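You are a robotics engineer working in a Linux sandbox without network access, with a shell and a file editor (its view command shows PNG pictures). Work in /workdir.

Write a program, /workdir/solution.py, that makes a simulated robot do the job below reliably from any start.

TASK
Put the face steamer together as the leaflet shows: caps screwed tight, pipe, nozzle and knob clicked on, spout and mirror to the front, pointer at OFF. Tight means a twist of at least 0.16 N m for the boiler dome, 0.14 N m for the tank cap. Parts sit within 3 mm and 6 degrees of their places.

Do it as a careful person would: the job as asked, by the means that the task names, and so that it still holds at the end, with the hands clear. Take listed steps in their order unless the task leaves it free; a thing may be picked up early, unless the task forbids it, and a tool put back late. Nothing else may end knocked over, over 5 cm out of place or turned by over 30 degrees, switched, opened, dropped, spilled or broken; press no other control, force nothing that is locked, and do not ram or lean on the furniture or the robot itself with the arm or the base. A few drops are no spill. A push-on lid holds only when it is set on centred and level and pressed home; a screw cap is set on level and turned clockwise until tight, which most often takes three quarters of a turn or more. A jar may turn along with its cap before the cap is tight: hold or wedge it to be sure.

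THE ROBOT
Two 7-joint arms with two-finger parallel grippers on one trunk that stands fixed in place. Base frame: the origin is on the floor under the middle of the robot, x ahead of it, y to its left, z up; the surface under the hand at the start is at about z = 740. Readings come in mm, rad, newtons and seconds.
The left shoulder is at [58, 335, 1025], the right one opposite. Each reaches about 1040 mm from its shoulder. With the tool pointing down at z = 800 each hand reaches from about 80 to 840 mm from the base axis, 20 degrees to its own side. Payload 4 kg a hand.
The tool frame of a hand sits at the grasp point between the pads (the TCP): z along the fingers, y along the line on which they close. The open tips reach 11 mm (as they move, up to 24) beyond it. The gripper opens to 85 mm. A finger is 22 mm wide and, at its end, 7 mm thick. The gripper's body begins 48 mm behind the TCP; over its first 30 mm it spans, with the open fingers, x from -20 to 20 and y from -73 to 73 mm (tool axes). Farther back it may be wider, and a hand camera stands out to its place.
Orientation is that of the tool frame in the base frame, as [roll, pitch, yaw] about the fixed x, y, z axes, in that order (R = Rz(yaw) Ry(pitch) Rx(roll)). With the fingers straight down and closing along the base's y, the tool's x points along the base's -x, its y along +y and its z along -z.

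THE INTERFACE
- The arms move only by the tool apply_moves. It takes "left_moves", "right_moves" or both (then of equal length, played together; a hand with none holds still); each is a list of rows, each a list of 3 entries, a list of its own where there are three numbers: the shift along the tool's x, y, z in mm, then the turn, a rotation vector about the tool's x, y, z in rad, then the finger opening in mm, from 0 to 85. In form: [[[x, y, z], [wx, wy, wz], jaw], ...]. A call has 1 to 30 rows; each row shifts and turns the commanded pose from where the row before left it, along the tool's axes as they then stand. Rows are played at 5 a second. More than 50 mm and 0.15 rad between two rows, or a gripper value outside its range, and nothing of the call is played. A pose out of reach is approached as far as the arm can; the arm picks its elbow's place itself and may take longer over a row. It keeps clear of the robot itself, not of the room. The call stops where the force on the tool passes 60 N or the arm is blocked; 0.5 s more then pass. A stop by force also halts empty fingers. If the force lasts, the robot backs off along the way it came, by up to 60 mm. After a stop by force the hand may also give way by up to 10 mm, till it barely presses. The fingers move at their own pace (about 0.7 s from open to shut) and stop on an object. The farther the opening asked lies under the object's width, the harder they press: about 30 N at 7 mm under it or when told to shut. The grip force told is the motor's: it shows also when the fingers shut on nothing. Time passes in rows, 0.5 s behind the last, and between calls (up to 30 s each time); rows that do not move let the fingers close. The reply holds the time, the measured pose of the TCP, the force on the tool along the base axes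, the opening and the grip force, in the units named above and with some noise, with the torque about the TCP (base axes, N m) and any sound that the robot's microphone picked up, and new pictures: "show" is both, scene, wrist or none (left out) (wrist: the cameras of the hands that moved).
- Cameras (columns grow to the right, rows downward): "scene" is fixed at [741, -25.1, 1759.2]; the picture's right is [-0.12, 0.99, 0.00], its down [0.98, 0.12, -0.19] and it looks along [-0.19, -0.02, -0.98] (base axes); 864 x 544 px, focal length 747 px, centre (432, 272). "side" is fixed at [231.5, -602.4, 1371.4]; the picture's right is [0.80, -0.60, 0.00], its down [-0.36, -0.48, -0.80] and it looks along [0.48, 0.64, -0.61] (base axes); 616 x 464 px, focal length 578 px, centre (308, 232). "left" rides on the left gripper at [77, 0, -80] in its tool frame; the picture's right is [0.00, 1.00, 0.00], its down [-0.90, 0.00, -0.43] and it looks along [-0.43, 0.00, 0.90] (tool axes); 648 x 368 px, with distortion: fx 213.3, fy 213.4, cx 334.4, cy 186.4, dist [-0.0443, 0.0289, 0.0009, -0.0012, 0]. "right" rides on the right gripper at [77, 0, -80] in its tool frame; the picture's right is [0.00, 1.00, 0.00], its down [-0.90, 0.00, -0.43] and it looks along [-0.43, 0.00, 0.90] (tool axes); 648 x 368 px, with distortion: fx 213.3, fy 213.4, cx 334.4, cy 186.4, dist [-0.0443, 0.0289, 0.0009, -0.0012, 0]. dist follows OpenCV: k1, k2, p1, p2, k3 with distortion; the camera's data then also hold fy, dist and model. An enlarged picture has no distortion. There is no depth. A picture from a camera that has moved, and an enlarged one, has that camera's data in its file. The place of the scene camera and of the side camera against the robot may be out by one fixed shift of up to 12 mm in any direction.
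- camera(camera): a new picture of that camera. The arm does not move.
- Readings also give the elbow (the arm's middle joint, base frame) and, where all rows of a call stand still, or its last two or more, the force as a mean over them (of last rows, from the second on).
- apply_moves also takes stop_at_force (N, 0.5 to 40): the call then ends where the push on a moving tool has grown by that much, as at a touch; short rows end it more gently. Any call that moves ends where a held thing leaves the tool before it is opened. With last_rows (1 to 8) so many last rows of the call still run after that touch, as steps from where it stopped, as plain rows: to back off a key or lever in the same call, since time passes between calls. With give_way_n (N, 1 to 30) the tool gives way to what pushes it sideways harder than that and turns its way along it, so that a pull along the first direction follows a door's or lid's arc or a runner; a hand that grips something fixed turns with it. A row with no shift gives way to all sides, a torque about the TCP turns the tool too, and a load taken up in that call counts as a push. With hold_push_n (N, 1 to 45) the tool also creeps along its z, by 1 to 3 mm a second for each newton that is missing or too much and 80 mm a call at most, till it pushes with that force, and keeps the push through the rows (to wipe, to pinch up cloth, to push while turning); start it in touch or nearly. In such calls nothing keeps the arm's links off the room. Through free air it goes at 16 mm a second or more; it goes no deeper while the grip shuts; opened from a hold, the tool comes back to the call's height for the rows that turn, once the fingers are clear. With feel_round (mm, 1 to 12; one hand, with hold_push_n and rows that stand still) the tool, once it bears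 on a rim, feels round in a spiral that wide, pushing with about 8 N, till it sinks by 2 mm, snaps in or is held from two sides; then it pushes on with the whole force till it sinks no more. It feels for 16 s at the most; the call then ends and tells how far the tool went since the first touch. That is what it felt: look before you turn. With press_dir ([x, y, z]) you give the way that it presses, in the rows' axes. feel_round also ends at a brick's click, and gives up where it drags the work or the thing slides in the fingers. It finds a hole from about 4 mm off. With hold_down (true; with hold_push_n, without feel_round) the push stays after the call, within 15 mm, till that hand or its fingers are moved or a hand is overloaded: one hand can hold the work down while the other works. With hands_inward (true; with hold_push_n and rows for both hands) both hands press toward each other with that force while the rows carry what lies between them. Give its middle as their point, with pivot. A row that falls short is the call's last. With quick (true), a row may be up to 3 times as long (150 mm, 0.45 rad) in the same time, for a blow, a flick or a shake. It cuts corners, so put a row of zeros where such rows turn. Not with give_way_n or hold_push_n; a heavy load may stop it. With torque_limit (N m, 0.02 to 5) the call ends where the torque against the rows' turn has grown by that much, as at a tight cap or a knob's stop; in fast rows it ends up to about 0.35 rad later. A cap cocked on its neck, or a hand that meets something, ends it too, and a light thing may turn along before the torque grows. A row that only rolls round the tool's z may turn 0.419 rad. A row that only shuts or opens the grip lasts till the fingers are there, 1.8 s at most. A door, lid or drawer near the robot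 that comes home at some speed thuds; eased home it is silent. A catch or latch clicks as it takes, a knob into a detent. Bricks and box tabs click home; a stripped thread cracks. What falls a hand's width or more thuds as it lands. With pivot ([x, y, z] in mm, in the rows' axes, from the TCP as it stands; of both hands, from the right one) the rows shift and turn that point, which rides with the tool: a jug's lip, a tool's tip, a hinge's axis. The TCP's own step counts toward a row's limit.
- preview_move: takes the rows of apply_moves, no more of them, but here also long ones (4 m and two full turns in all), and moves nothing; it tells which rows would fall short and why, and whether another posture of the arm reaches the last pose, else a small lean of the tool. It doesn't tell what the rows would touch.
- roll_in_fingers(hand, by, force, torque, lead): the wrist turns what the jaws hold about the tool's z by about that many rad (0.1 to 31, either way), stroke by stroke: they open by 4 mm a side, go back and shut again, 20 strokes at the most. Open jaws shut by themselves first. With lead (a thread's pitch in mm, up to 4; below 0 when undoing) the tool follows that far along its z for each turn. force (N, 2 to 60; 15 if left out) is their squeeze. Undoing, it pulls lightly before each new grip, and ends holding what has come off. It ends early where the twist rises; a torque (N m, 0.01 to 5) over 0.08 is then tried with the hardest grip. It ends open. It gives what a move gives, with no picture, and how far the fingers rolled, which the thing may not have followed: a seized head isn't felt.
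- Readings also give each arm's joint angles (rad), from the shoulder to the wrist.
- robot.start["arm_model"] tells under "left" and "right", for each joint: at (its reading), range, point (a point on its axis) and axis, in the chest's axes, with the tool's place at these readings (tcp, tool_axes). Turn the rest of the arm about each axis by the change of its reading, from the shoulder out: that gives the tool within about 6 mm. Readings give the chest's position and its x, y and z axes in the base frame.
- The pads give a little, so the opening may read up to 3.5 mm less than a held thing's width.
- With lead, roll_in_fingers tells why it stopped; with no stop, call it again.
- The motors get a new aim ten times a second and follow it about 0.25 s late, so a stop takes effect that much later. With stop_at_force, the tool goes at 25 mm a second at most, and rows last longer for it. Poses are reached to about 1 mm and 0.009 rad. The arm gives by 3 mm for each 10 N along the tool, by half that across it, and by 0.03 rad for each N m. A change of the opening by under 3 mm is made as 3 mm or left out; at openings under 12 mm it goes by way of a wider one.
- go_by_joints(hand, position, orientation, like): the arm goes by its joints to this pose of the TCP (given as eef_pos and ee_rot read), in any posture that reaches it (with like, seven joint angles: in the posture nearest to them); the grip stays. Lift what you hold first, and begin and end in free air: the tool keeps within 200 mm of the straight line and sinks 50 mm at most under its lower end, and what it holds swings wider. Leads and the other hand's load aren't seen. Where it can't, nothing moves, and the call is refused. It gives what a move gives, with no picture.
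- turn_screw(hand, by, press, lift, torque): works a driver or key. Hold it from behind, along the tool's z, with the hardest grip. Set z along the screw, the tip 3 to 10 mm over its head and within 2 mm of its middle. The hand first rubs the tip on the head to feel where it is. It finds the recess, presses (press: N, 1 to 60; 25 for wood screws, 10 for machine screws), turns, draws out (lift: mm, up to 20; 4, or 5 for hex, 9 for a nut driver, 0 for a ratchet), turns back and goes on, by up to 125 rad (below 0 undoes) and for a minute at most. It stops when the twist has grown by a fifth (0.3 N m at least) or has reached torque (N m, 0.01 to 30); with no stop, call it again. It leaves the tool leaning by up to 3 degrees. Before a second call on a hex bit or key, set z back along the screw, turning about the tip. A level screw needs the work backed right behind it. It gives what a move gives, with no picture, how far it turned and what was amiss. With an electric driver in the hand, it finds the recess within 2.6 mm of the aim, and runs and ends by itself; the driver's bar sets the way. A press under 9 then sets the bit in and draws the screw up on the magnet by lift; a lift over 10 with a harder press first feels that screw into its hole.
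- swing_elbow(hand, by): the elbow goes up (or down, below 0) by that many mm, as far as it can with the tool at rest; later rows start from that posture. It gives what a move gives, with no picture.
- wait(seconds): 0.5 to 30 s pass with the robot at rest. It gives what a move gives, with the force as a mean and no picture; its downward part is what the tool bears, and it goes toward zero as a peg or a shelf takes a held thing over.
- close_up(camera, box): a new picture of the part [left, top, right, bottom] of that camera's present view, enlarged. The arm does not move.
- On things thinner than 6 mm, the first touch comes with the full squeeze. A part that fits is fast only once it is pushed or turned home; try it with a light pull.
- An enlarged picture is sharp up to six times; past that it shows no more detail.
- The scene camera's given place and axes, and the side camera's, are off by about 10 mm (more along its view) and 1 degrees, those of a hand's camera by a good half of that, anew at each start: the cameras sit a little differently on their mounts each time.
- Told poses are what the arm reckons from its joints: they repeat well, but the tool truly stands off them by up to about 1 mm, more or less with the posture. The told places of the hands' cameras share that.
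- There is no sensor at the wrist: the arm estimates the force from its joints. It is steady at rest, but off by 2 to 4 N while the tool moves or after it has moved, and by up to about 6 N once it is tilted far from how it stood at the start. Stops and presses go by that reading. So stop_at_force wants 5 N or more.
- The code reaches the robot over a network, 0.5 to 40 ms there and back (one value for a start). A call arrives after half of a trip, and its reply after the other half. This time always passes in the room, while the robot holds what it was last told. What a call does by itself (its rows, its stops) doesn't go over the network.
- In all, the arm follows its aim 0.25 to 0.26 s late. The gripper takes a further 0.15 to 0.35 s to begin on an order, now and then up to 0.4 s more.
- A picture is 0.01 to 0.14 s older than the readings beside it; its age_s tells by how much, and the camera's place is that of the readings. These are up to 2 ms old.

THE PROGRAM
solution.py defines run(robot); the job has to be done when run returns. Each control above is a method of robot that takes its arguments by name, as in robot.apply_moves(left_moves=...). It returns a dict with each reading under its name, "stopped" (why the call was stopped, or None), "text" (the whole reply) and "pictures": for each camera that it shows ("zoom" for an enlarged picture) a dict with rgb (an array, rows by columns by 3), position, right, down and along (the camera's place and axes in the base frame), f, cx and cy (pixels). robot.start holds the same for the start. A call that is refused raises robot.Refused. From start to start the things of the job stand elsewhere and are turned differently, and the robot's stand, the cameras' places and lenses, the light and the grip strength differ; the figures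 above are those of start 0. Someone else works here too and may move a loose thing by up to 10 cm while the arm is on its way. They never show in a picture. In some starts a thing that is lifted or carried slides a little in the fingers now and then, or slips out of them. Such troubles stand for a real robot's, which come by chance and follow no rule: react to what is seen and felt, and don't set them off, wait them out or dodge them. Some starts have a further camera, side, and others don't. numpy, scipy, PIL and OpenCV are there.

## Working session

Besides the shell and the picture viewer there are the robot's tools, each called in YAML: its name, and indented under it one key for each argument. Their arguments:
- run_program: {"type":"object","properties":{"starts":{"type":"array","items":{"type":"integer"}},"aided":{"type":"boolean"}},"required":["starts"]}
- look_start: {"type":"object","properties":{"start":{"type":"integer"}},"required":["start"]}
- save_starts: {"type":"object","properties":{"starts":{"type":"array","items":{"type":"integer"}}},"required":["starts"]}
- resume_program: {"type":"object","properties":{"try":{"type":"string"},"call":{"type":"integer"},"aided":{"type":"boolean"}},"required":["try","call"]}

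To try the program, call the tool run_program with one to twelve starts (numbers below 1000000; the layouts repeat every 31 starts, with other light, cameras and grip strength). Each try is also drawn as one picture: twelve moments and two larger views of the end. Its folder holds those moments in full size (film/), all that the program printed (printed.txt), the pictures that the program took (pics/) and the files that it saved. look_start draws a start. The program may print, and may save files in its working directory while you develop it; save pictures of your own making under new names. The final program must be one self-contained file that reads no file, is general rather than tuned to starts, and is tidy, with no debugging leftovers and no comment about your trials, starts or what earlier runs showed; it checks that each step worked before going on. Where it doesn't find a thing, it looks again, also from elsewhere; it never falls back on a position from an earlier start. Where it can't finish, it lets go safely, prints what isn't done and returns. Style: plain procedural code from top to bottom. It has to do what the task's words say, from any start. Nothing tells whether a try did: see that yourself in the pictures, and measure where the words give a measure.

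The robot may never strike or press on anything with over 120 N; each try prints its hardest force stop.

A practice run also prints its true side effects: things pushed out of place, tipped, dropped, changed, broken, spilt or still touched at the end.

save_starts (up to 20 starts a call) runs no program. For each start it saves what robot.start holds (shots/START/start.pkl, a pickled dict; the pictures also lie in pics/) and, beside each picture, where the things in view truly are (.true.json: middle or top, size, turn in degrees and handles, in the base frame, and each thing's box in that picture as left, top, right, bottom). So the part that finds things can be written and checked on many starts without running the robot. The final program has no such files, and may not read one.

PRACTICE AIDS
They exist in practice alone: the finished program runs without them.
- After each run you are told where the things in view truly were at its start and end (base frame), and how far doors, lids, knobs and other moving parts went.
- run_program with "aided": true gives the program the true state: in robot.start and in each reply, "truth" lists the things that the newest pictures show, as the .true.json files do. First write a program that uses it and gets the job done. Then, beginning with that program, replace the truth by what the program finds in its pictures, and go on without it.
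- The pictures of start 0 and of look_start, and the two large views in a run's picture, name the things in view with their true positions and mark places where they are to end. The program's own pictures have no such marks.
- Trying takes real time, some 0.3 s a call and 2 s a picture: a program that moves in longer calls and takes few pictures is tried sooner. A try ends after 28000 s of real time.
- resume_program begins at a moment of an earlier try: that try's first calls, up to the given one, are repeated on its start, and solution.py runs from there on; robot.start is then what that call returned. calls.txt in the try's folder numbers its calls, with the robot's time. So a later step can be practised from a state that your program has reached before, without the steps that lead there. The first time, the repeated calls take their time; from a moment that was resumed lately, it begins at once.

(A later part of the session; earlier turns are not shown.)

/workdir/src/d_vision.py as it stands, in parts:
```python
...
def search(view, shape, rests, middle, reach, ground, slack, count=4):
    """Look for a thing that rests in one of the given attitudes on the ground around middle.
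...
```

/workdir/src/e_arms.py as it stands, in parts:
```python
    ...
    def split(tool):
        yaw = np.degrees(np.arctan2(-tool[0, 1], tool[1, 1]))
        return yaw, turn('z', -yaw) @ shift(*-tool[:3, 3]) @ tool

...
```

```bash
cd /workdir && awk '/===== ring/,/===== basket/' runs/017_start72/printed.txt | grep -v "spot\|miss \|held \|housing" | cut -c1-190 | head -60
```

```text
[84 165] ===== ring real 304 cpu 27
[84 165] plan ring left cost 0.0 w 6.4 lean 0 tilt 0->0 tool 0/0->0/0 wind 42->40 bend 60->68  
[89 179]   hover 0.40 [-0.18 -0.15 -0.12 -0.01  0.   -0.  ] true-est [ 0.4  0.6 -0.3] tilt 0/0 yaw 0
[92 184]   grip 6.00 32.30 [-0.36 -0.5  -0.01  0.09  0.22  0.12]
[103 207]   pin down ring 0.38/0 0.21/178 0.14/4 0.08/93 0.37/0 0.21/178 0.39/0 0.38/0 0.38/0 0.08/89 0.05/64 0.21/180
[103 207] inspect ring [896. 376. 740.] score 0.39 [894.97 374.41 739.34] true-est [0.  0.6 1.6] tilt 0/0 yaw 0
[103 207] plan ring left cost 12.7 w 51.0 lean -45 tilt 0->0 tool 45/-0->45/0 wind 93->29 bend 34->66 staged 
[107 229]   hover 0.35 [ 0.02 -0.19 -0.13  0.   -0.    0.  ] true-est [0.7 0.6 1.7] tilt 0/0 yaw 0
[110 233]   grip 45.60 0.80 [ 2.21 -0.73 -1.95 -0.15  0.15  0.12]
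[122 258]   pin down ring 0.35/0 0.20/179 0.20/2 0.08/94 0.35/0 0.20/179 0.37/0 0.36/0 0.35/0 0.06/84 0.06/85 0.20/180
[122 258] inspect ring [896. 376. 740.] score 0.37 [894.84 373.83 739.31] true-est [0.2 0.2 1.6] tilt 0/0 yaw 0
[122 258] plan ring left cost 12.6 w 51.0 lean -45 tilt 0->0 tool 45/-0->45/0 wind 93->29 bend 45->66 staged 
[126 279]   hover 0.33 [ 0.18 -0.41  0.2   0.   -0.    0.  ] true-est [0.9 0.3 1.5] tilt 0/0 yaw 0
[129 284]   grip 43.20 1.60 [ 2.38 -0.2  -1.76  0.19 -0.11 -0.09]
[140 307]   pin down ring 0.38/0 0.21/180 0.10/4 0.08/94 0.38/0 0.21/180 0.40/0 0.07/101 0.38/0 0.04/76 0.04/99 0.20/180
[140 307] inspect ring [892. 380. 740.] score 0.40 [894.64 373.22 739.39] true-est [-0.6  0.8  1.6] tilt 0/0 yaw 0
[140 307] plan ring left cost 12.8 w 51.0 lean 35 tilt 0->0 tool -35/0->-35/0 wind 54->145 bend 38->49 staged 
[144 332]   hover 0.41 [ 0.2  -0.03  1.09  0.03  0.03  0.  ] true-est [-0.8  0.7  0.3] tilt 0/0 yaw 0
[147 337]   grip 45.20 0.30 [-1.19 -0.05 -1.07 -0.23  0.02  0.06]
[158 360]   pin down ring 0.37/0 0.21/180 0.08/101 0.39/0 0.37/0 0.21/180 0.38/0 0.11/107 0.37/0 0.05/77 0.05/96 0.04/81 0.21/180
[158 360] inspect ring [896. 376. 740.] score 0.39 [895.34 373.22 739.22] true-est [-0.3  0.8  1.7] tilt 0/0 yaw 0
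[158 360] plan ring left cost 15.0 w 51.0 lean -65 tilt 0->0 tool 65/-0->65/0 wind 31->24 bend 39->85 staged 
[162 382]   hover 0.34 [ 0.28 -0.06  0.41  0.    0.02  0.  ] true-est [-0.1  1.1  1.3] tilt 0/0 yaw 0
[165 387]   grip 44.40 0.70 [ 1.25 -0.53 -0.93  0.17 -0.08 -0.13]
[176 411]   pin down ring 0.37/0 0.20/178 0.14/2 0.07/95 0.37/0 0.20/178 0.39/0 0.39/0 0.37/0 0.05/68 0.03/83 0.05/75 0.20/180
[176 411] inspect ring [896. 376. 740.] score 0.39 [895.75 372.78 739.58] true-est [0.3 0.2 1.4] tilt 0/0 yaw 0
[176 411] plan ring left cost 15.2 w 51.0 lean 25 tilt 0->0 tool -25/-0->-25/0 wind 13->132 bend 47->36 staged 
[181 437]   hover 0.40 [-0.24  0.42  0.76 -0.04 -0.01 -0.  ] true-est [-0.1  0.5  0.5] tilt 0/0 yaw 0
[184 442]   grip 44.80 1.10 [-0.15 -0.44 -1.16 -0.17  0.03 -0.06]
[195 465]   pin down ring 0.35/0 0.20/180 0.07/90 0.13/2 0.36/0 0.20/178 0.36/0 0.37/0 0.07/80 0.03/80 0.03/100 0.20/180
[195 465] inspect ring [896. 376. 740.] score 0.37 [896.3  371.95 739.68] true-est [-0.3  0.1  1.3] tilt 0/0 yaw 0
[195 465] plan ring left cost 16.2 w 51.0 lean -65 tilt 0->0 tool 65/-0->65/0 wind 60->24 bend 54->85 staged 
[199 489]   hover 0.43 [ 0.31 -0.17 -0.09 -0.    0.   -0.  ] true-est [0.1 0.1 1.4] tilt 0/0 yaw 0
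[202 493]   grip 44.80 0.80 [ 1.42 -0.36 -0.64  0.13 -0.   -0.23]
[213 516]   pin down ring 0.36/0 0.20/179 0.19/3 0.08/89 0.32/0 0.20/179 0.39/0 0.08/81 0.06/61 0.04/88 0.05/75 0.20/179
[213 516] inspect ring [896. 376. 740.] score 0.39 [895.52 371.36 740.02] true-est [0.5 0.6 0.9] tilt 0/0 yaw 0
[213 516] plan ring left cost 16.5 w 51.0 lean 35 tilt 0->0 tool -35/0->-35/0 wind 66->145 bend 51->50 staged 
[217 542]   hover 0.44 [ 0.15 -0.01  0.53  0.02  0.06  0.  ] true-est [-0.1  0.2  0.2] tilt 0/0 yaw 0
[220 546]   grip 44.80 1.30 [-1.62 -0.66 -1.48 -0.08 -0.31 -0.2 ]
[231 569]   pin down ring 0.37/0 0.21/178 0.08/91 0.05/24 0.37/0 0.21/178 0.40/0 0.08/78 0.09/70 0.05/83 0.05/84 0.21/180
[231 569] inspect ring [896. 376. 740.] score 0.40 [897.23 371.5  739.47] true-est [-0.2  0.5  1.5] tilt 0/0 yaw 0
[231 569] plan ring left cost 17.5 w 51.0 lean -45 tilt 0->0 tool 45/0->45/0 wind 95->29 bend 25->66 staged 
[235 590]   hover 0.35 [ 0.13 -0.2   0.11  0.   -0.    0.  ] true-est [0.4 0.4 1.4] tilt 0/0 yaw 0
[238 594]   grip 44.80 1.10 [ 1.52 -0.76 -2.15  0.15  0.22 -0.2 ]
[249 618]   pin down ring 0.37/0 0.20/178 0.08/91 0.32/1 0.37/0 0.21/179 0.39/0 0.09/73 0.03/84 0.07/67 0.03/97 0.20/179
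[249 618] inspect ring [896. 376. 740.] score 0.39 [897.19 371.82 739.76] true-est [-0.2  0.2  1.2] tilt 0/0 yaw 0
[249 618] plan ring left cost 19.4 w 51.0 lean -65 tilt 0->0 tool 65/-0->65/0 wind 15->24 bend 37->85 staged 
[253 641]   hover 0.35 [ 0.03 -0.09  0.1  -0.   -0.01 -0.  ] true-est [0.  0.2 1.2] tilt 0/0 yaw 0
[256 645]   grip 45.20 1.10 [ 1.08  0.01 -0.35  0.01 -0.    0.08]
[268 671]   pin down ring 0.33/1 0.20/179 0.08/89 0.04/27 0.34/0 0.20/180 0.36/0 0.07/69 0.07/60 0.03/79 0.05/89 0.18/179
[268 671] inspect ring [896. 376. 740.] score 0.36 [897.94 371.43 738.96] true-est [-0.9  0.6  2. ] tilt 0/0 yaw 0
[268 671] plan ring left cost 20.4 w 51.0 lean -55 tilt 0->0 tool 55/-0->55/0 wind 81->27 bend 60->84 staged 
[272 694]   hover 0.40 [ 0.17 -0.19  0.44  0.01 -0.    0.  ] true-est [-0.2  0.6  1.6] tilt 0/0 yaw 0
[275 698]   grip 44.80 0.10 [-0.08  0.71 -0.76  0.08  0.01  0.07]
[286 721]   pin down ring 0.36/0 0.20/178 0.08/89 0.13/3 0.36/0 0.20/178 0.38/0 0.36/0 0.08/67 0.04/79 0.06/82 0.04/93 0.20/180
[286 721] inspect ring [896. 376. 740.] score 0.38 [897.28 370.23 739.45] true-est [-0.3  0.8  1.5] tilt 0/0 yaw 0
[286 721] plan ring left cost 19.8 w 51.0 lean 35 tilt 0->0 tool -35/0->-35/0 wind 21->145 bend 25->49 staged 
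[291 750]   hover 0.40 [ 0.54 -0.35  1.22 -0.    0.01 -0.  ] true-est [-0.5  1.   0.1] tilt 0/0 yaw 0
[294 754]   grip 44.80 1.30 [-1.   -1.02 -1.04  0.1  -0.07  0.03]
[305 778]   pin down ring 0.35/0 0.20/180 0.08/89 0.24/1 0.35/0 0.20/179 0.38/0 0.09/82 0.06/55 0.04/80 0.03/98 0.20/180
```

View /workdir/runs/017_start72/film.png

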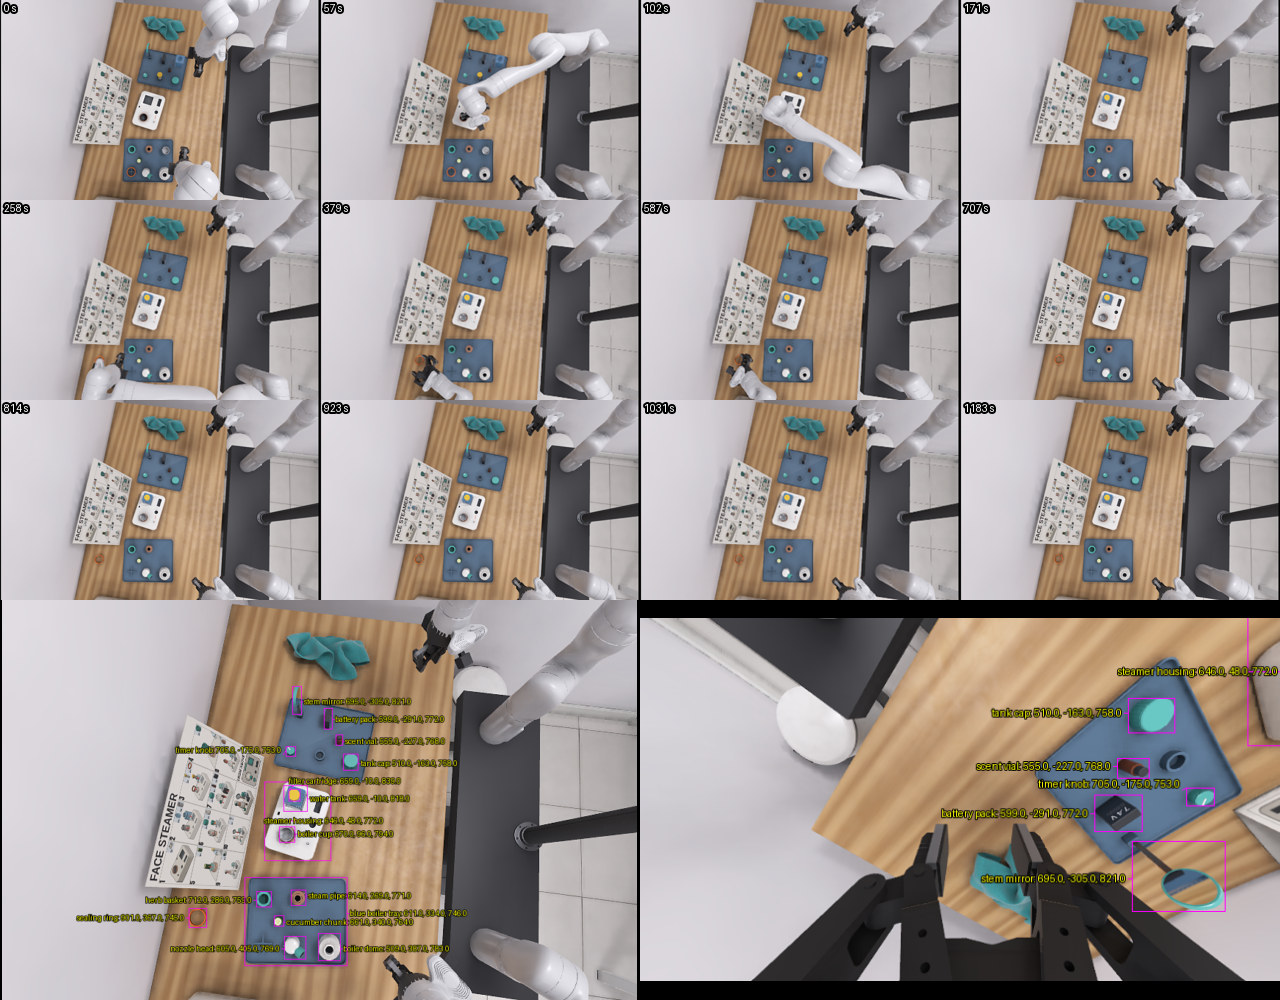

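```bash
cd /workdir && cat > dev/t_screw.py <<'EOF'
import re,sys,glob
for d in sys.argv[1:]:
    import os
    f=d+'/dbg.txt' if os.path.exists(d+'/dbg.txt') else d+'/printed.txt'
    t=open(f).read()
    for n in ('dome','cap'):
        m=re.search(r'===== %s(.*?)(=====|\Z)'%n,t,re.S)
        if not m: continue
        s=m.group(1); out=[]; stop=False
        for l in s.splitlines():
            if 'torque grew' in l: stop=True
            a=re.search(r'stroke (\(.*?\)) turned (-?\d+)',l)
            if a: cur=a.group(2)+('!' if stop else ''); stop=False; rng=a.group(1)
            a=re.search(r'twist (-?[\d.]+)',l)
            if a: out.append(cur+':'+a.group(1).replace('0.','.'))
        g=re.search(r'grip [\d.]+ ([\d.]+)',s); c=re.findall(r'check .*?\[(.*?)\]',s); lean=re.search(r'lean (-?\d+)',s).group(1)
        print(d[-2:],n,'F'+g.group(1)[:2],'L'+lean,'z'+(c[-1].split()[2] if c else '?'),' '.join(out))
EOF
python3 dev/t_screw.py runs/017_*; for s in 75 65 76 73; do echo == $s; grep -E "! |missing|inspect|plan .*(staged|tilt [1-9])" runs/017_start$s/printed.txt | grep -v "torque grew\|snap" | cut -c1-170; done
```

```text
63 dome F42 L0 z0.36 56:.01 231:.02 406:-.07 532!:-.27 542:.75
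63 cap F43 L8 z0.37 56:.01 183!:-.04 193:.00 368:.00 543:.26 550!:-.12 558!:.17 568:.84
65 dome F21 L8 z0.19 28:.02 154:-.05 280:.01 406:.01 530!:-.27 540:.23 542!:-.21 552:.36 553!:-.16 563:.34 565!:-.03 575:.45
65 cap F23 L8 z0.67 49:.00 119:-.01 189:.08 259:.12 329:-.08 399:.03 469:-.01 539:.08 545!:-.13 555:.39 561!:-.11 571:.49
66 dome F28 L0 z0.04 49:.03 224:.06 245!:.08 255:.07 430:.01 541!:-.32 551:.79
66 cap F31 L0 z0.68 147:-.10 322:.13 497:-.02 544!:-.21 554:.66
70 dome F22 L0 z0.22 56:.10 231:.02 406:.02 544!:-.19 554:.49
70 cap F19 L15 z0.13 28:-.26 102!:-.01 112:.02 189:.08 266:.22 343:.00 420:.02 497:.00 537!:-.17 547:.70
71 dome F31 L0 z0.48 56:.03 231:.04 406:-.03 535!:-.18 545:.84
71 cap F35 L0 z0.75 175:.03 350:.03 525:.29 537!:-.13 547:.70
73 dome F28 L8 z0.19 28:-.14 133:.05 238:.17 343:.04 448:-.13 525!:-.18 535:.24 541!:-.21 551:.28 552!:-.31 562:.60
73 cap F28 L15 z0.46 49:.12 126:.06 203:.00 243!:.01 253:.00 330:-.03 407:.01 484:.01 545!:-.03 555:.58
74 dome F25 L8 z-0.07 35:.02 147:.07 259:.00 371:.11 483:.01 536!:-.32 546:.69
74 cap F29 L0 z0.57 175:.00 350:-.03 525:.08 542!:.03 552:.73
75 dome F21 L0 z0.15 56:-.10 231:.06 288!:.04 298:-.04 473:-.10 532!:-.26 542:.63
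75 cap F24 L0 z0.55 147:.02 322:.01 497:.02 526!:.00 536:.21 544!:-.22 554:.46
76 dome F22 L0 z0.16 56:-.10 231:.08 406:-.02 532!:-.12 542:.49
76 cap F28 L8 z0.46 77:.03 182:.08 287:-.01 392:.09 497:.05 538!:.01 548:.69
77 dome F33 L15 z0.95 21:.15 98:.15 175:.33 252:.26 329:.13 406:.23
77 cap F33 L8 z0.06 70:.07 175:.14 280:.07 385:-.02 490:.01 536!:-.07 546:.24 547!:-.15 557:.65
78 dome F37 L8 z-0.01 21:.03 133:.04 245:.02 357:.01 469:-.07 537!:-.25 547:.73
78 cap F38 L0 z0.38 175:.01 350:-.02 525:.09 543!:.00 548!:-.02 552!:-.03 557!:-.01 561!:-.15 571:.64
== 75
[40 91]    ! stopped in row 9 (left hand): the held thing left the tool
[49 110] inspect cup [644. 152. 744.] score 0.56 [620.89 128.95 774.28] true-est [0.4 0.1 0.3] tilt 99/99 yaw 0
[49 110] plan cup right cost 21.4 w 41.7 lean 115 tilt 99->90 tool -12/-32->-25/-10 wind 19->123 bend 45->72 staged 
[71 178] inspect cup [420.34  10.76 740.  ] score 0.42 [404.2   33.38 760.67] true-est [-0.  -0.1  0.6] tilt 90/90 yaw 0
[71 178] plan cup right cost 4.8 w 41.8 lean 30 tilt 90->0 tool 60/-8->-30/0 wind 36->70 bend 75->37  
[87 218]    ! stopped in row 5 (right hand): the force on the tool changed by as much as was asked
[93 224]    ! stopped in row 5 (right hand): the force on the tool changed by as much as was asked
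[99 230]    ! stopped in row 5 (right hand): the force on the tool changed by as much as was asked
[102 233]    ! stopped in row 4 (right hand): the force on the tool changed by as much as was asked
[123 267]    ! stopped in row 4 (right hand): the force on the tool changed by as much as was asked
[129 273]    ! stopped in row 5 (right hand): the force on the tool changed by as much as was asked
[135 279]    ! stopped in row 4 (right hand): the force on the tool changed by as much as was asked
[138 282]    ! stopped in row 4 (right hand): the force on the tool changed by as much as was asked
[141 285]    ! stopped in row 4 (right hand): the force on the tool changed by as much as was asked
[185 355]    ! stopped in row 12 (left hand): the force on the tool changed by as much as was asked
[328 620]    ! stopped in row 5 (right hand): the force on the tool changed by as much as was asked
[388 714]    ! stopped in row 6 (left hand): the force on the tool changed by as much as was asked
[411 750]    ! stopped in row 5 (left hand): the force on the tool changed by as much as was asked
[413 751]    ! heard: thud
[433 795] inspect nozzle [412. -96. 740.] score 0.66 [ 416.   -116.55  761.78] true-est [0.4 0.5 0.4] tilt 93/93 yaw 4
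[433 795] plan nozzle right cost 14.2 w 62.0 lean -55 tilt 93->0 tool -38/10->55/0 wind 167->26 bend 67->65 staged 
[454 855] inspect nozzle [420.16  11.46 740.  ] score 0.56 [420.63  13.08 739.86] true-est [ 0.1 -0.1  0.3] tilt 0/0 yaw -0
== 65
[66 137]    ! stopped in row 4 (right hand): the force on the tool changed by as much as was asked
[72 144]    ! stopped in row 5 (right hand): the force on the tool changed by as much as was asked
[78 150]    ! stopped in row 5 (right hand): the force on the tool changed by as much as was asked
[81 153]    ! stopped in row 4 (right hand): the force on the tool changed by as much as was asked
[84 157]    ! stopped in row 4 (right hand): the force on the tool changed by as much as was asked
[128 230]    ! stopped in row 12 (left hand): the force on the tool changed by as much as was asked
[311 556]    ! stopped in row 5 (right hand): the force on the tool changed by as much as was asked
[328 572]    ! stopped in row 5 (right hand): the force on the tool changed by as much as was asked
[332 576]    ! stopped in row 4 (right hand): the force on the tool changed by as much as was asked
[336 579]    ! stopped in row 5 (right hand): the force on the tool changed by as much as was asked
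[401 687]    ! stopped in row 3 (left hand): the held thing left the tool
[418 716]    ! stopped in row 6 (left hand): the force on the tool changed by as much as was asked
[429 740] plan mirror right cost 10.3 w 58.0 lean -15 tilt 1->0 tool 14/-18->14/-18 wind 169->186 bend 53->61  
== 76
[66 133]    ! stopped in row 4 (right hand): the force on the tool changed by as much as was asked
[72 139]    ! stopped in row 5 (right hand): the force on the tool changed by as much as was asked
[78 145]    ! stopped in row 4 (right hand): the force on the tool changed by as much as was asked
[81 149]    ! stopped in row 4 (right hand): the force on the tool changed by as much as was asked
[84 152]    ! stopped in row 4 (right hand): the force on the tool changed by as much as was asked
[87 156]    ! stopped in row 4 (right hand): the force on the tool changed by as much as was asked
[131 227]    ! stopped in row 11 (left hand): the force on the tool changed by as much as was asked
[266 488]    ! stopped in row 5 (right hand): the force on the tool changed by as much as was asked
[283 504]    ! stopped in row 4 (right hand): the force on the tool changed by as much as was asked
[287 507]    ! stopped in row 4 (right hand): the force on the tool changed by as much as was asked
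[291 511]    ! stopped in row 4 (right hand): the force on the tool changed by as much as was asked
[295 515]    ! stopped in row 5 (right hand): the force on the tool changed by as much as was asked
[299 518]    ! stopped in row 4 (right hand): the force on the tool changed by as much as was asked
[303 522]    ! stopped in row 4 (right hand): the force on the tool changed by as much as was asked
[310 528]    ! stopped in row 5 (right hand): the force on the tool changed by as much as was asked
[314 532]    ! stopped in row 4 (right hand): the force on the tool changed by as much as was asked
[382 644]    ! stopped in row 2 (left hand): the held thing left the tool
[399 672]    ! stopped in row 6 (left hand): the force on the tool changed by as much as was asked
== 73
[45 100]    ! stopped in row 5 (left hand): the force on the tool changed by as much as was asked
[70 140]    ! stopped in row 5 (right hand): the force on the tool changed by as much as was asked
[288 522]    ! stopped in row 5 (right hand): the force on the tool changed by as much as was asked
[376 662]    ! stopped in row 6 (left hand): the force on the tool changed by as much as was asked
[387 684] plan mirror right cost 10.8 w 58.0 lean -15 tilt 1->0 tool 13/-18->14/-18 wind 171->202 bend 54->58  
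```

```bash
cd /workdir && awk '/===== tank/,/===== filter/' runs/017_start76/printed.txt | grep -v "   held \|miss \|! st" | cut -c1-150;  awk '/===== knob/,/===== vial/' runs/017_start76/printed.txt | grep -v "   held \|miss \|! st" | cut -c1-150
```

```text
[50 103] ===== tank real 181 cpu 22
[50 103] plan tank right cost 2.1 w 51.6 lean 0 tilt 0->0 tool -0/-0->0/0 wind 14->24 bend 43->81  
[55 116]   hover 0.34 [-0.01 -0.14  0.19 -0.01 -0.03 -0.06] true-est [ 0.9  0.1 -0.2] tilt 0/0 yaw -90
[58 122]   grip 51.80 28.70 [ 0.31 -0.38 -0.81 -0.34  0.05  0.15]
[61 128]        chose 0.48 w 51.80 true-est [0.2 0.3 0.3] tilt 0/0 yaw -90
[61 128]   housing 0.68 [ 0.1  -1.61  0.03  0.01  0.01 -0.14]
[63 130]        chose 0.50 w 51.80 true-est [-0.1 -0.4 -0.2] tilt 0/0 yaw -90
[63 130]   housing 0.66 [-0.18  0.28 -0.04  0.01  0.01 -0.07]
[64 131]   aim [-0.12  0.13 25.53 -0.08 -0.08 -0.2 ]
[66 133]   down [ 1.53 -0.31 20.24  0.15 -0.37  0.03] [-2.4, 1.7, 1.9]
[69 135]        chose 0.47 w 51.80 true-est [0.6 0.2 0. ] tilt 1/0 yaw -90
[69 135]   housing 0.68 [ 0.18 -0.15  0.16  0.01  0.01 -0.  ]
[70 137]   aim [-0.14  0.32 24.78 -0.15  0.12  0.11]
[72 139]   down [ 1.22  0.2  20.09 -0.15 -0.4  -0.  ] [-2.0, 2.0, 1.5]
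[75 142]        chose 0.47 w 51.80 true-est [0.8 0.2 0.4] tilt 0/0 yaw -90
[75 142]   housing 0.67 [-0.07 -0.06  0.03  0.    0.   -0.01]
[76 143]   aim [ 0.03  0.68 24.88  0.26 -0.13 -0.04]
[78 145]   down [ 1.32 -0.13 20.48 -0.03  0.1  -0.15] [-1.2, -0.4, 1.6]
[81 149]   down [ 1.46  1.58 20.18 -0.03 -0.13  0.36] [-2.1, 0.2, 1.2]
[84 152]   down [-0.06  0.56 19.48 -0.14 -0.13 -0.15] [0.5, -1.1, 0.0]
[87 156]   down [-0.88  0.02 20.08 -0.03  0.1   0.07] [1.6, 0.4, 0.8]
[90 160]   down [-0.23 -0.29  0.58 -0.03 -0.01  0.07] [-1.3, 0.7, 3.7]
[93 163]   housing 0.72 [ 0.06 -0.11  0.18 -0.01 -0.    0.  ]
[93 163]   check 0.31/0.28 [-0.65 -0.33  0.53  0.13  0.06  0.25] [-0.34 -0.29  0.73  0.18 -0.48  0.19] true-est [-0.  -0.1 -0.1] tilt 0/0 yaw -90
The tank is in place.
[93 163] ===== filter real 255 cpu 24
[251 464] ===== knob real 789 cpu 35
[251 464] plan knob right cost 1.7 w 28.0 lean 8 tilt 0->0 tool -8/-0->-8/0 wind 20->82 bend 56->71  
[255 472]   hover 0.61 [ 0.41 -0.14 -0.29 -0.   -0.01  6.46] true-est [-0.1  0.7  0.1] tilt 0/0 yaw 0
[258 477]   grip 27.50 22.50 [ 0.03 -1.   -0.1  -0.24 -0.08  0.2 ]
[261 483]        chose 0.77 w 27.50 true-est [-0.5  0.3  0.2] tilt 1/0 yaw -2
[261 483]   housing 0.51 [ 0.26  0.16 -0.07  0.   -0.   -0.  ]
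[263 484]        chose 0.73 w 27.50 true-est [-0.5  0.6  0.1] tilt 1/0 yaw -1
[263 484]   housing 0.53 [ 0.35  1.73  0.02  0.   -0.   -0.02]
[264 486]   aim [-0.06 -0.54 15.1  -0.15 -0.08  0.07]
[266 488]   down [-0.46 -0.33  6.3  -0.15 -0.08  0.07] [-0.8, 0.3, 3.1]
[267 488]        chose 0.70 w 27.50 true-est [-0.9  0.8  0.5] tilt 3/3 yaw -1
[270 491]        chose 0.78 w 27.50 true-est [-0.9  0.8 -0.1] tilt 3/3 yaw -1
[270 491]   housing 0.57 [ 0.13  0.2  -0.19 -0.   -0.    0.  ]
[272 492]        chose 0.75 w 27.50 true-est [-0.8  0.9  0.9] tilt 1/0 yaw -1
[272 492]   housing 0.60 [ 0.04  0.11 -0.38 -0.   -0.01  0.01]
[273 493]   aim [ 0.6  -0.15 15.36  0.02 -0.14  0.17]
[275 496]   down [-0.29 -0.05  7.17  0.22 -0.1  -0.37] [-5.1, -0.7, 13.5]
[278 499]        chose 0.72 w 27.50 true-est [-0.4  1.   0.2] tilt 4/3 yaw -1
[278 499]   housing 0.57 [ 0.25  0.28 -0.07 -0.   -0.   -0.  ]
[280 500]        chose 0.74 w 27.50 true-est [-1.   0.8  0.2] tilt 1/1 yaw -1
[280 500]   housing 0.57 [-0.06  0.1  -0.09 -0.   -0.    0.01]
[281 501]   aim [ 0.12 -0.29 15.21 -0.02 -0.15  0.04]
[283 504]   down [ 0.53  0.89  9.13  0.18 -0.11 -0.04] [-2.0, 2.3, 1.8]
[284 504]        chose 0.76 w 27.50 true-est [-1.   0.8  0.2] tilt 2/2 yaw -1
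[287 507]   down [-0.81 -0.26  8.42 -0.12  0.21 -0.25] [-0.3, 0.9, 2.9]
[288 507]        chose 0.68 w 27.50 true-est [0.  0.4 0.8] tilt 1/0 yaw -0
[291 511]   down [-0.91 -1.52  7.81  0.01 -0.25  0.1 ] [-1.3, 1.1, 3.1]
[292 511]        chose 0.70 w 27.50 true-est [-0.5  0.9 -0.1] tilt 1/0 yaw -0
[295 515]   down [-0.04 -1.25  7.87 -0.18 -0.17 -0.14] [0.9, 2.4, 1.6]
[296 515]        chose 0.67 w 27.50 true-est [-0.9  0.3 -0.1] tilt 1/1 yaw -1
[299 518]   down [ 0.01 -0.95  7.91 -0.1   0.01  0.25] [-0.3, 1.5, 2.6]
[300 518]        chose 0.68 w 27.50 true-est [-0.8  0.3  0.3] tilt 1/1 yaw -0
[303 522]   down [ 0.09 -0.26  8.15 -0.05 -0.32 -0.18] [-1.0, 2.4, 2.9]
[304 522]        chose 0.71 w 27.50 true-est [-1.1  0.5  0.2] tilt 1/0 yaw 0
[307 525]        chose 0.73 w 27.50 true-est [-0.5  0.3  0.2] tilt 1/1 yaw 1
[307 525]   housing 0.50 [ 0.22  0.27  0.03 -0.   -0.01 -0.01]
[308 526]   aim [ 0.   -0.25 15.55  0.09  0.05 -0.04]
[310 528]   down [-0.42  2.6  10.37  0.32  0.13  0.43] [0.5, 0.8, 2.8]
[311 528]        chose 0.68 w 27.50 true-est [-0.8  1.1  0.3] tilt 0/0 yaw -1
[314 532]   down [-2.25  1.38 10.47  0.01  0.12 -0.1 ] [1.1, 0.3, 3.4]
[315 532]        chose 0.70 w 27.50 true-est [-0.5  0.7  0.2] tilt 1/0 yaw -0
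[318 536]   down [-0.75 -1.51  2.14  0.22 -0.35  0.26] [-3.9, -0.5, 7.6]
[322 544]    ! heard: snap
[322 544]   press [ 0.19  0.58  0.18 -0.62 -0.08 -0.1 ] [-7.2, -3.4, 23.6]
[325 547]   housing 0.58 [-0.69 -0.9  -0.3   0.   -0.    0.03]
[325 547]   check 0.50/0.56 [ 0.13 -0.65 -0.14  0.55  0.27 -0.24] [-0.32 -1.41  0.95  0.23  0.42 -0.19] true-est [-1.3  1.   1.1] tilt 0/0 yaw 1
The knob is in place.
[325 547] ===== vial real 971 cpu 39
```

```bash
cd /workdir && cat > dev/t_ins.py <<'EOF'
import re,sys,os,collections
R=collections.defaultdict(list)
for d in sys.argv[1:]:
    f=d+'/dbg.txt' if os.path.exists(d+'/dbg.txt') else d+'/printed.txt'
    for s in open(f).read().split('===== ')[1:]:
        n=s.split()[0]; R[n].append('%d'%len(re.findall(r'\]   down ',s))+'*'*(len(re.findall(r'\] plan ',s))-1))
print(' '*9,' '.join('%4s'%d.split('start')[1] for d in sys.argv[1:]))
for n,v in R.items(): print('%-9s'%n,' '.join('%4s'%x[:4] for x in v))
EOF
python3 dev/t_ins.py runs/016_* $(ls -d runs/017_* | grep -v 72); awk '/===== knob/,/===== vial/' runs/017_start75/printed.txt | grep -v "miss \|! st" | cut -c1-170
```

```text
            34   35   63   65   66   70   71   73   74   75   76   77   78
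cup          1    1    1    1    1    1    1    2    1  5**    1    1    1
tank         2    1    2    6    2    7    2    2    1    6    7    2    1
filter       1    1    1    1    1    1    1    1    1    1    1    1    1
ring         1    1    1    1    1    1    1    1    1    1    1    1    1
basket       1    1    1    1    1    1    1    1    1    1    1    1    1
cucumber     1    1    1    1    1    1    1    1    1    1    1    1    1
dome         1    1   1*    1    1    1    1    1    1    1    1    1    1
cap         1*    1    1    1    1    1    1    1    1    1    1    1    1
knob         1    1    1    5    1    1    1    2    1    1   11    1    1
vial         1    2    1    1    1    1    2    1    1    1    1    2    1
battery      1    1    1    1    1    1    1    1    1    1    1    1    2
pipe         1    1    1    1    1    1    1    1   1*    1    1    1    1
nozzle       1    1    1    1    1    1    1    1    1  2**    1    1   1*
mirror       1    1   1*   1*    1    1    2   1*    1    1    1    1    1
[313 596] ===== knob real 1032 cpu 64
[313 596] plan knob right cost 2.7 w 28.0 lean 15 tilt 0->0 tool -15/-0->-15/0 wind 16->92 bend 39->68  
[317 605]   hover 0.59 [ 0.44  0.38 -0.15 -0.01 -0.    4.21] true-est [-1.   0.9 -0.1] tilt 0/0 yaw 1
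[320 609]   grip 27.70 21.30 [-0.38  0.64 -0.1  -0.04  0.39  0.22]
[323 615]   held 0.45 [ 0.75 -0.31  0.26 -0.11  0.2   0.25]
[323 615]   held 0.73 [ 1.04 -0.7   0.29 -0.01  0.23  1.29]
[323 615]        chose 0.73 w 27.70 true-est [-0.4  1.3 -0.3] tilt 0/0 yaw -1
[323 615]   housing 0.50 [ 0.61  0.55 -0.02 -0.   -0.01  0.02]
[325 617]   held 0.72 [ 0.24  0.42  0.07 -0.04 -0.19  0.24]
[325 617]   held 0.73 [ 0.36  0.4  -0.   -0.01 -0.42  0.57]
[325 617]        chose 0.72 w 27.70 true-est [-0.9  0.8 -0.2] tilt 0/0 yaw -1
[325 617]   housing 0.51 [-0.03  1.91  0.25  0.   -0.    0.  ]
[326 618]   aim [-0.29 -0.02 15.68  0.4   0.24 -0.14]
[328 620]   down [ 0.39  0.39  5.37 -0.18 -0.15 -0.2 ] [-0.6, 0.1, -0.4]
[329 620]   held 0.31 [ 0.25 -0.48  0.06 -0.06  0.49  0.11]
[329 620]   held 0.63 [-0.39 -0.37  0.5  -0.16  7.34  2.25]
[329 620]        chose 0.63 w 28.00 true-est [-0.8  1.5 -0.4] tilt 8/7 yaw -1
[333 628]    ! heard: snap
[333 628]   press [-0.22  0.35  1.11 -0.31 -0.01  0.02] [-4.8, -4.9, 20.1]
[336 630]   housing 0.55 [-0.31 -0.33 -0.41  0.   -0.    0.01]
[336 630]   check 0.53/0.57 [ 0.02 -0.72 -0.5   0.58  0.12 -2.55] [-0.24 -1.06 -0.05  0.46  0.22 -3.12] true-est [-1.7  0.9 -0.1] tilt 0/0 yaw -4
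The knob is in place.
[336 630] ===== vial real 1082 cpu 66
```

```bash
cd /workdir && cat > dev/t_stat.py <<'EOF'
import re,sys,os,collections,numpy as np
np.set_printoptions(precision=1,suppress=True,linewidth=200)
D=collections.defaultdict(list);C=collections.defaultdict(list);A=collections.defaultdict(list)
vec=lambda s:np.array(s.split(),float)
for d in sys.argv[1:]:
    f=d+'/dbg.txt' if os.path.exists(d+'/dbg.txt') else d+'/printed.txt'
    for s in open(f).read().split('===== ')[1:]:
        n=s.split()[0]; dn=re.findall(r'\]   down \[(.*?)\]',s); c=re.findall(r'check [\d./]+ \[(.*?)\]',s)
        if dn and c: D[n].append(vec(dn[-1])); C[n].append(vec(c[-1]))
for n in D:
    d=np.array(D[n]);c=np.array(C[n]); print('%-9s down'%n,d.mean(0)[:3],'z',d[:,2].min().round(1),d[:,2].max().round(1),' check',c.mean(0),'sd',c.std(0),'max',abs(c).max(0))
EOF
python3 dev/t_stat.py runs/016_* runs/017_*
```

```text
cup       down [ 0.3 -0.   0. ] z -0.2 0.3  check [ 0.  -0.   0.1  0.1  0.   0. ] sd [0.2 0.2 0.2 0.2 0.2 0. ] max [0.3 0.3 0.6 0.4 0.4 0. ]
tank      down [ 0.1 -0.1  0.3] z -0.1 0.6  check [ 0.3 -0.   0.6  0.1 -0.   0.1] sd [0.3 0.3 0.2 0.1 0.1 0.3] max [0.7 0.6 0.9 0.2 0.2 0.5]
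filter    down [0.4 0.  0.2] z -0.3 0.7  check [-0.   0.   0.4 -0.1 -0.2  0. ] sd [0.1 0.2 0.2 0.4 0.4 0. ] max [0.2 0.3 0.7 0.7 0.7 0. ]
ring      down [-0.  -0.  15.6] z 14.9 17.0  check [ 0.1  0.3  0.3 -0.1 -0.1  0. ] sd [0.6 0.4 0.2 0.3 0.2 0. ] max [1.  1.  0.7 0.8 0.4 0. ]
basket    down [ 0.3 -0.   0.1] z -0.2 0.4  check [ 0.2 -0.2 -0.1  0.1  0.1  0. ] sd [0.3 0.2 0.2 0.2 0.2 0. ] max [0.6 0.6 0.5 0.4 0.4 0. ]
cucumber  down [0.4 0.  0.1] z -0.4 0.4  check [ 0.1  0.1  0.2 -0.2  0.5  0. ] sd [0.2 0.2 0.3 0.6 0.4 0. ] max [0.5 0.3 0.7 0.9 1.2 0. ]
dome      down [0.2 0.3 4.4] z 3.8 5.0  check [ 0.2  0.2  0.2  0.1 -0.1  0. ] sd [0.3 0.2 0.3 0.1 0.2 0. ] max [0.8 0.5 0.9 0.3 0.4 0. ]
cap       down [0.2 0.  4.8] z 4.4 5.3  check [ 0.1 -0.2  0.4  0.1  0.2  0. ] sd [0.1 0.2 0.2 0.1 0.1 0. ] max [0.4 0.5 0.8 0.3 0.4 0. ]
knob      down [-0.2 -0.3  2.4] z -0.1 5.8  check [-0.1 -0.4 -0.4  0.4  0.1 -0.6] sd [0.2 0.3 0.3 0.1 0.2 0.8] max [0.4 0.8 0.9 0.6 0.3 2.5]
vial      down [ 0.2 -0.   0.6] z 0.4 1.0  check [-0.1  0.1  0.5 -0.2  0.1  0. ] sd [0.1 0.1 0.1 0.2 0.2 0. ] max [0.1 0.3 0.7 0.5 0.4 0. ]
battery   down [0.2 0.4 0.6] z 0.2 0.8  check [0.  0.1 0.7 0.1 0.  0. ] sd [0.2 0.1 0.2 0.2 0.2 0.3] max [0.2 0.2 1.  0.5 0.4 0.6]
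pipe      down [ 0.1 -0.1  1.3] z 0.9 2.1  check [-0.3 -0.   0.1 -0.   0.1  0. ] sd [0.2 0.1 0.3 0.1 0.1 0. ] max [0.5 0.2 0.9 0.1 0.2 0. ]
nozzle    down [-0.1  0.2  5.5] z 4.9 6.2  check [-0.2 -0.1 -0.1 -0.2  0.1 -0.2] sd [0.1 0.2 0.1 0.3 0.3 0.4] max [0.4 0.3 0.3 0.9 1.  0.9]
mirror    down [-0.1  0.2 -0.2] z -1.0 0.1  check [ 0.1  0.  -0.2 -0.2 -0.1  0.3] sd [0.2 0.7 0.1 1.3 0.1 0.3] max [0.5 0.9 0.3 2.3 0.3 1.1]
```

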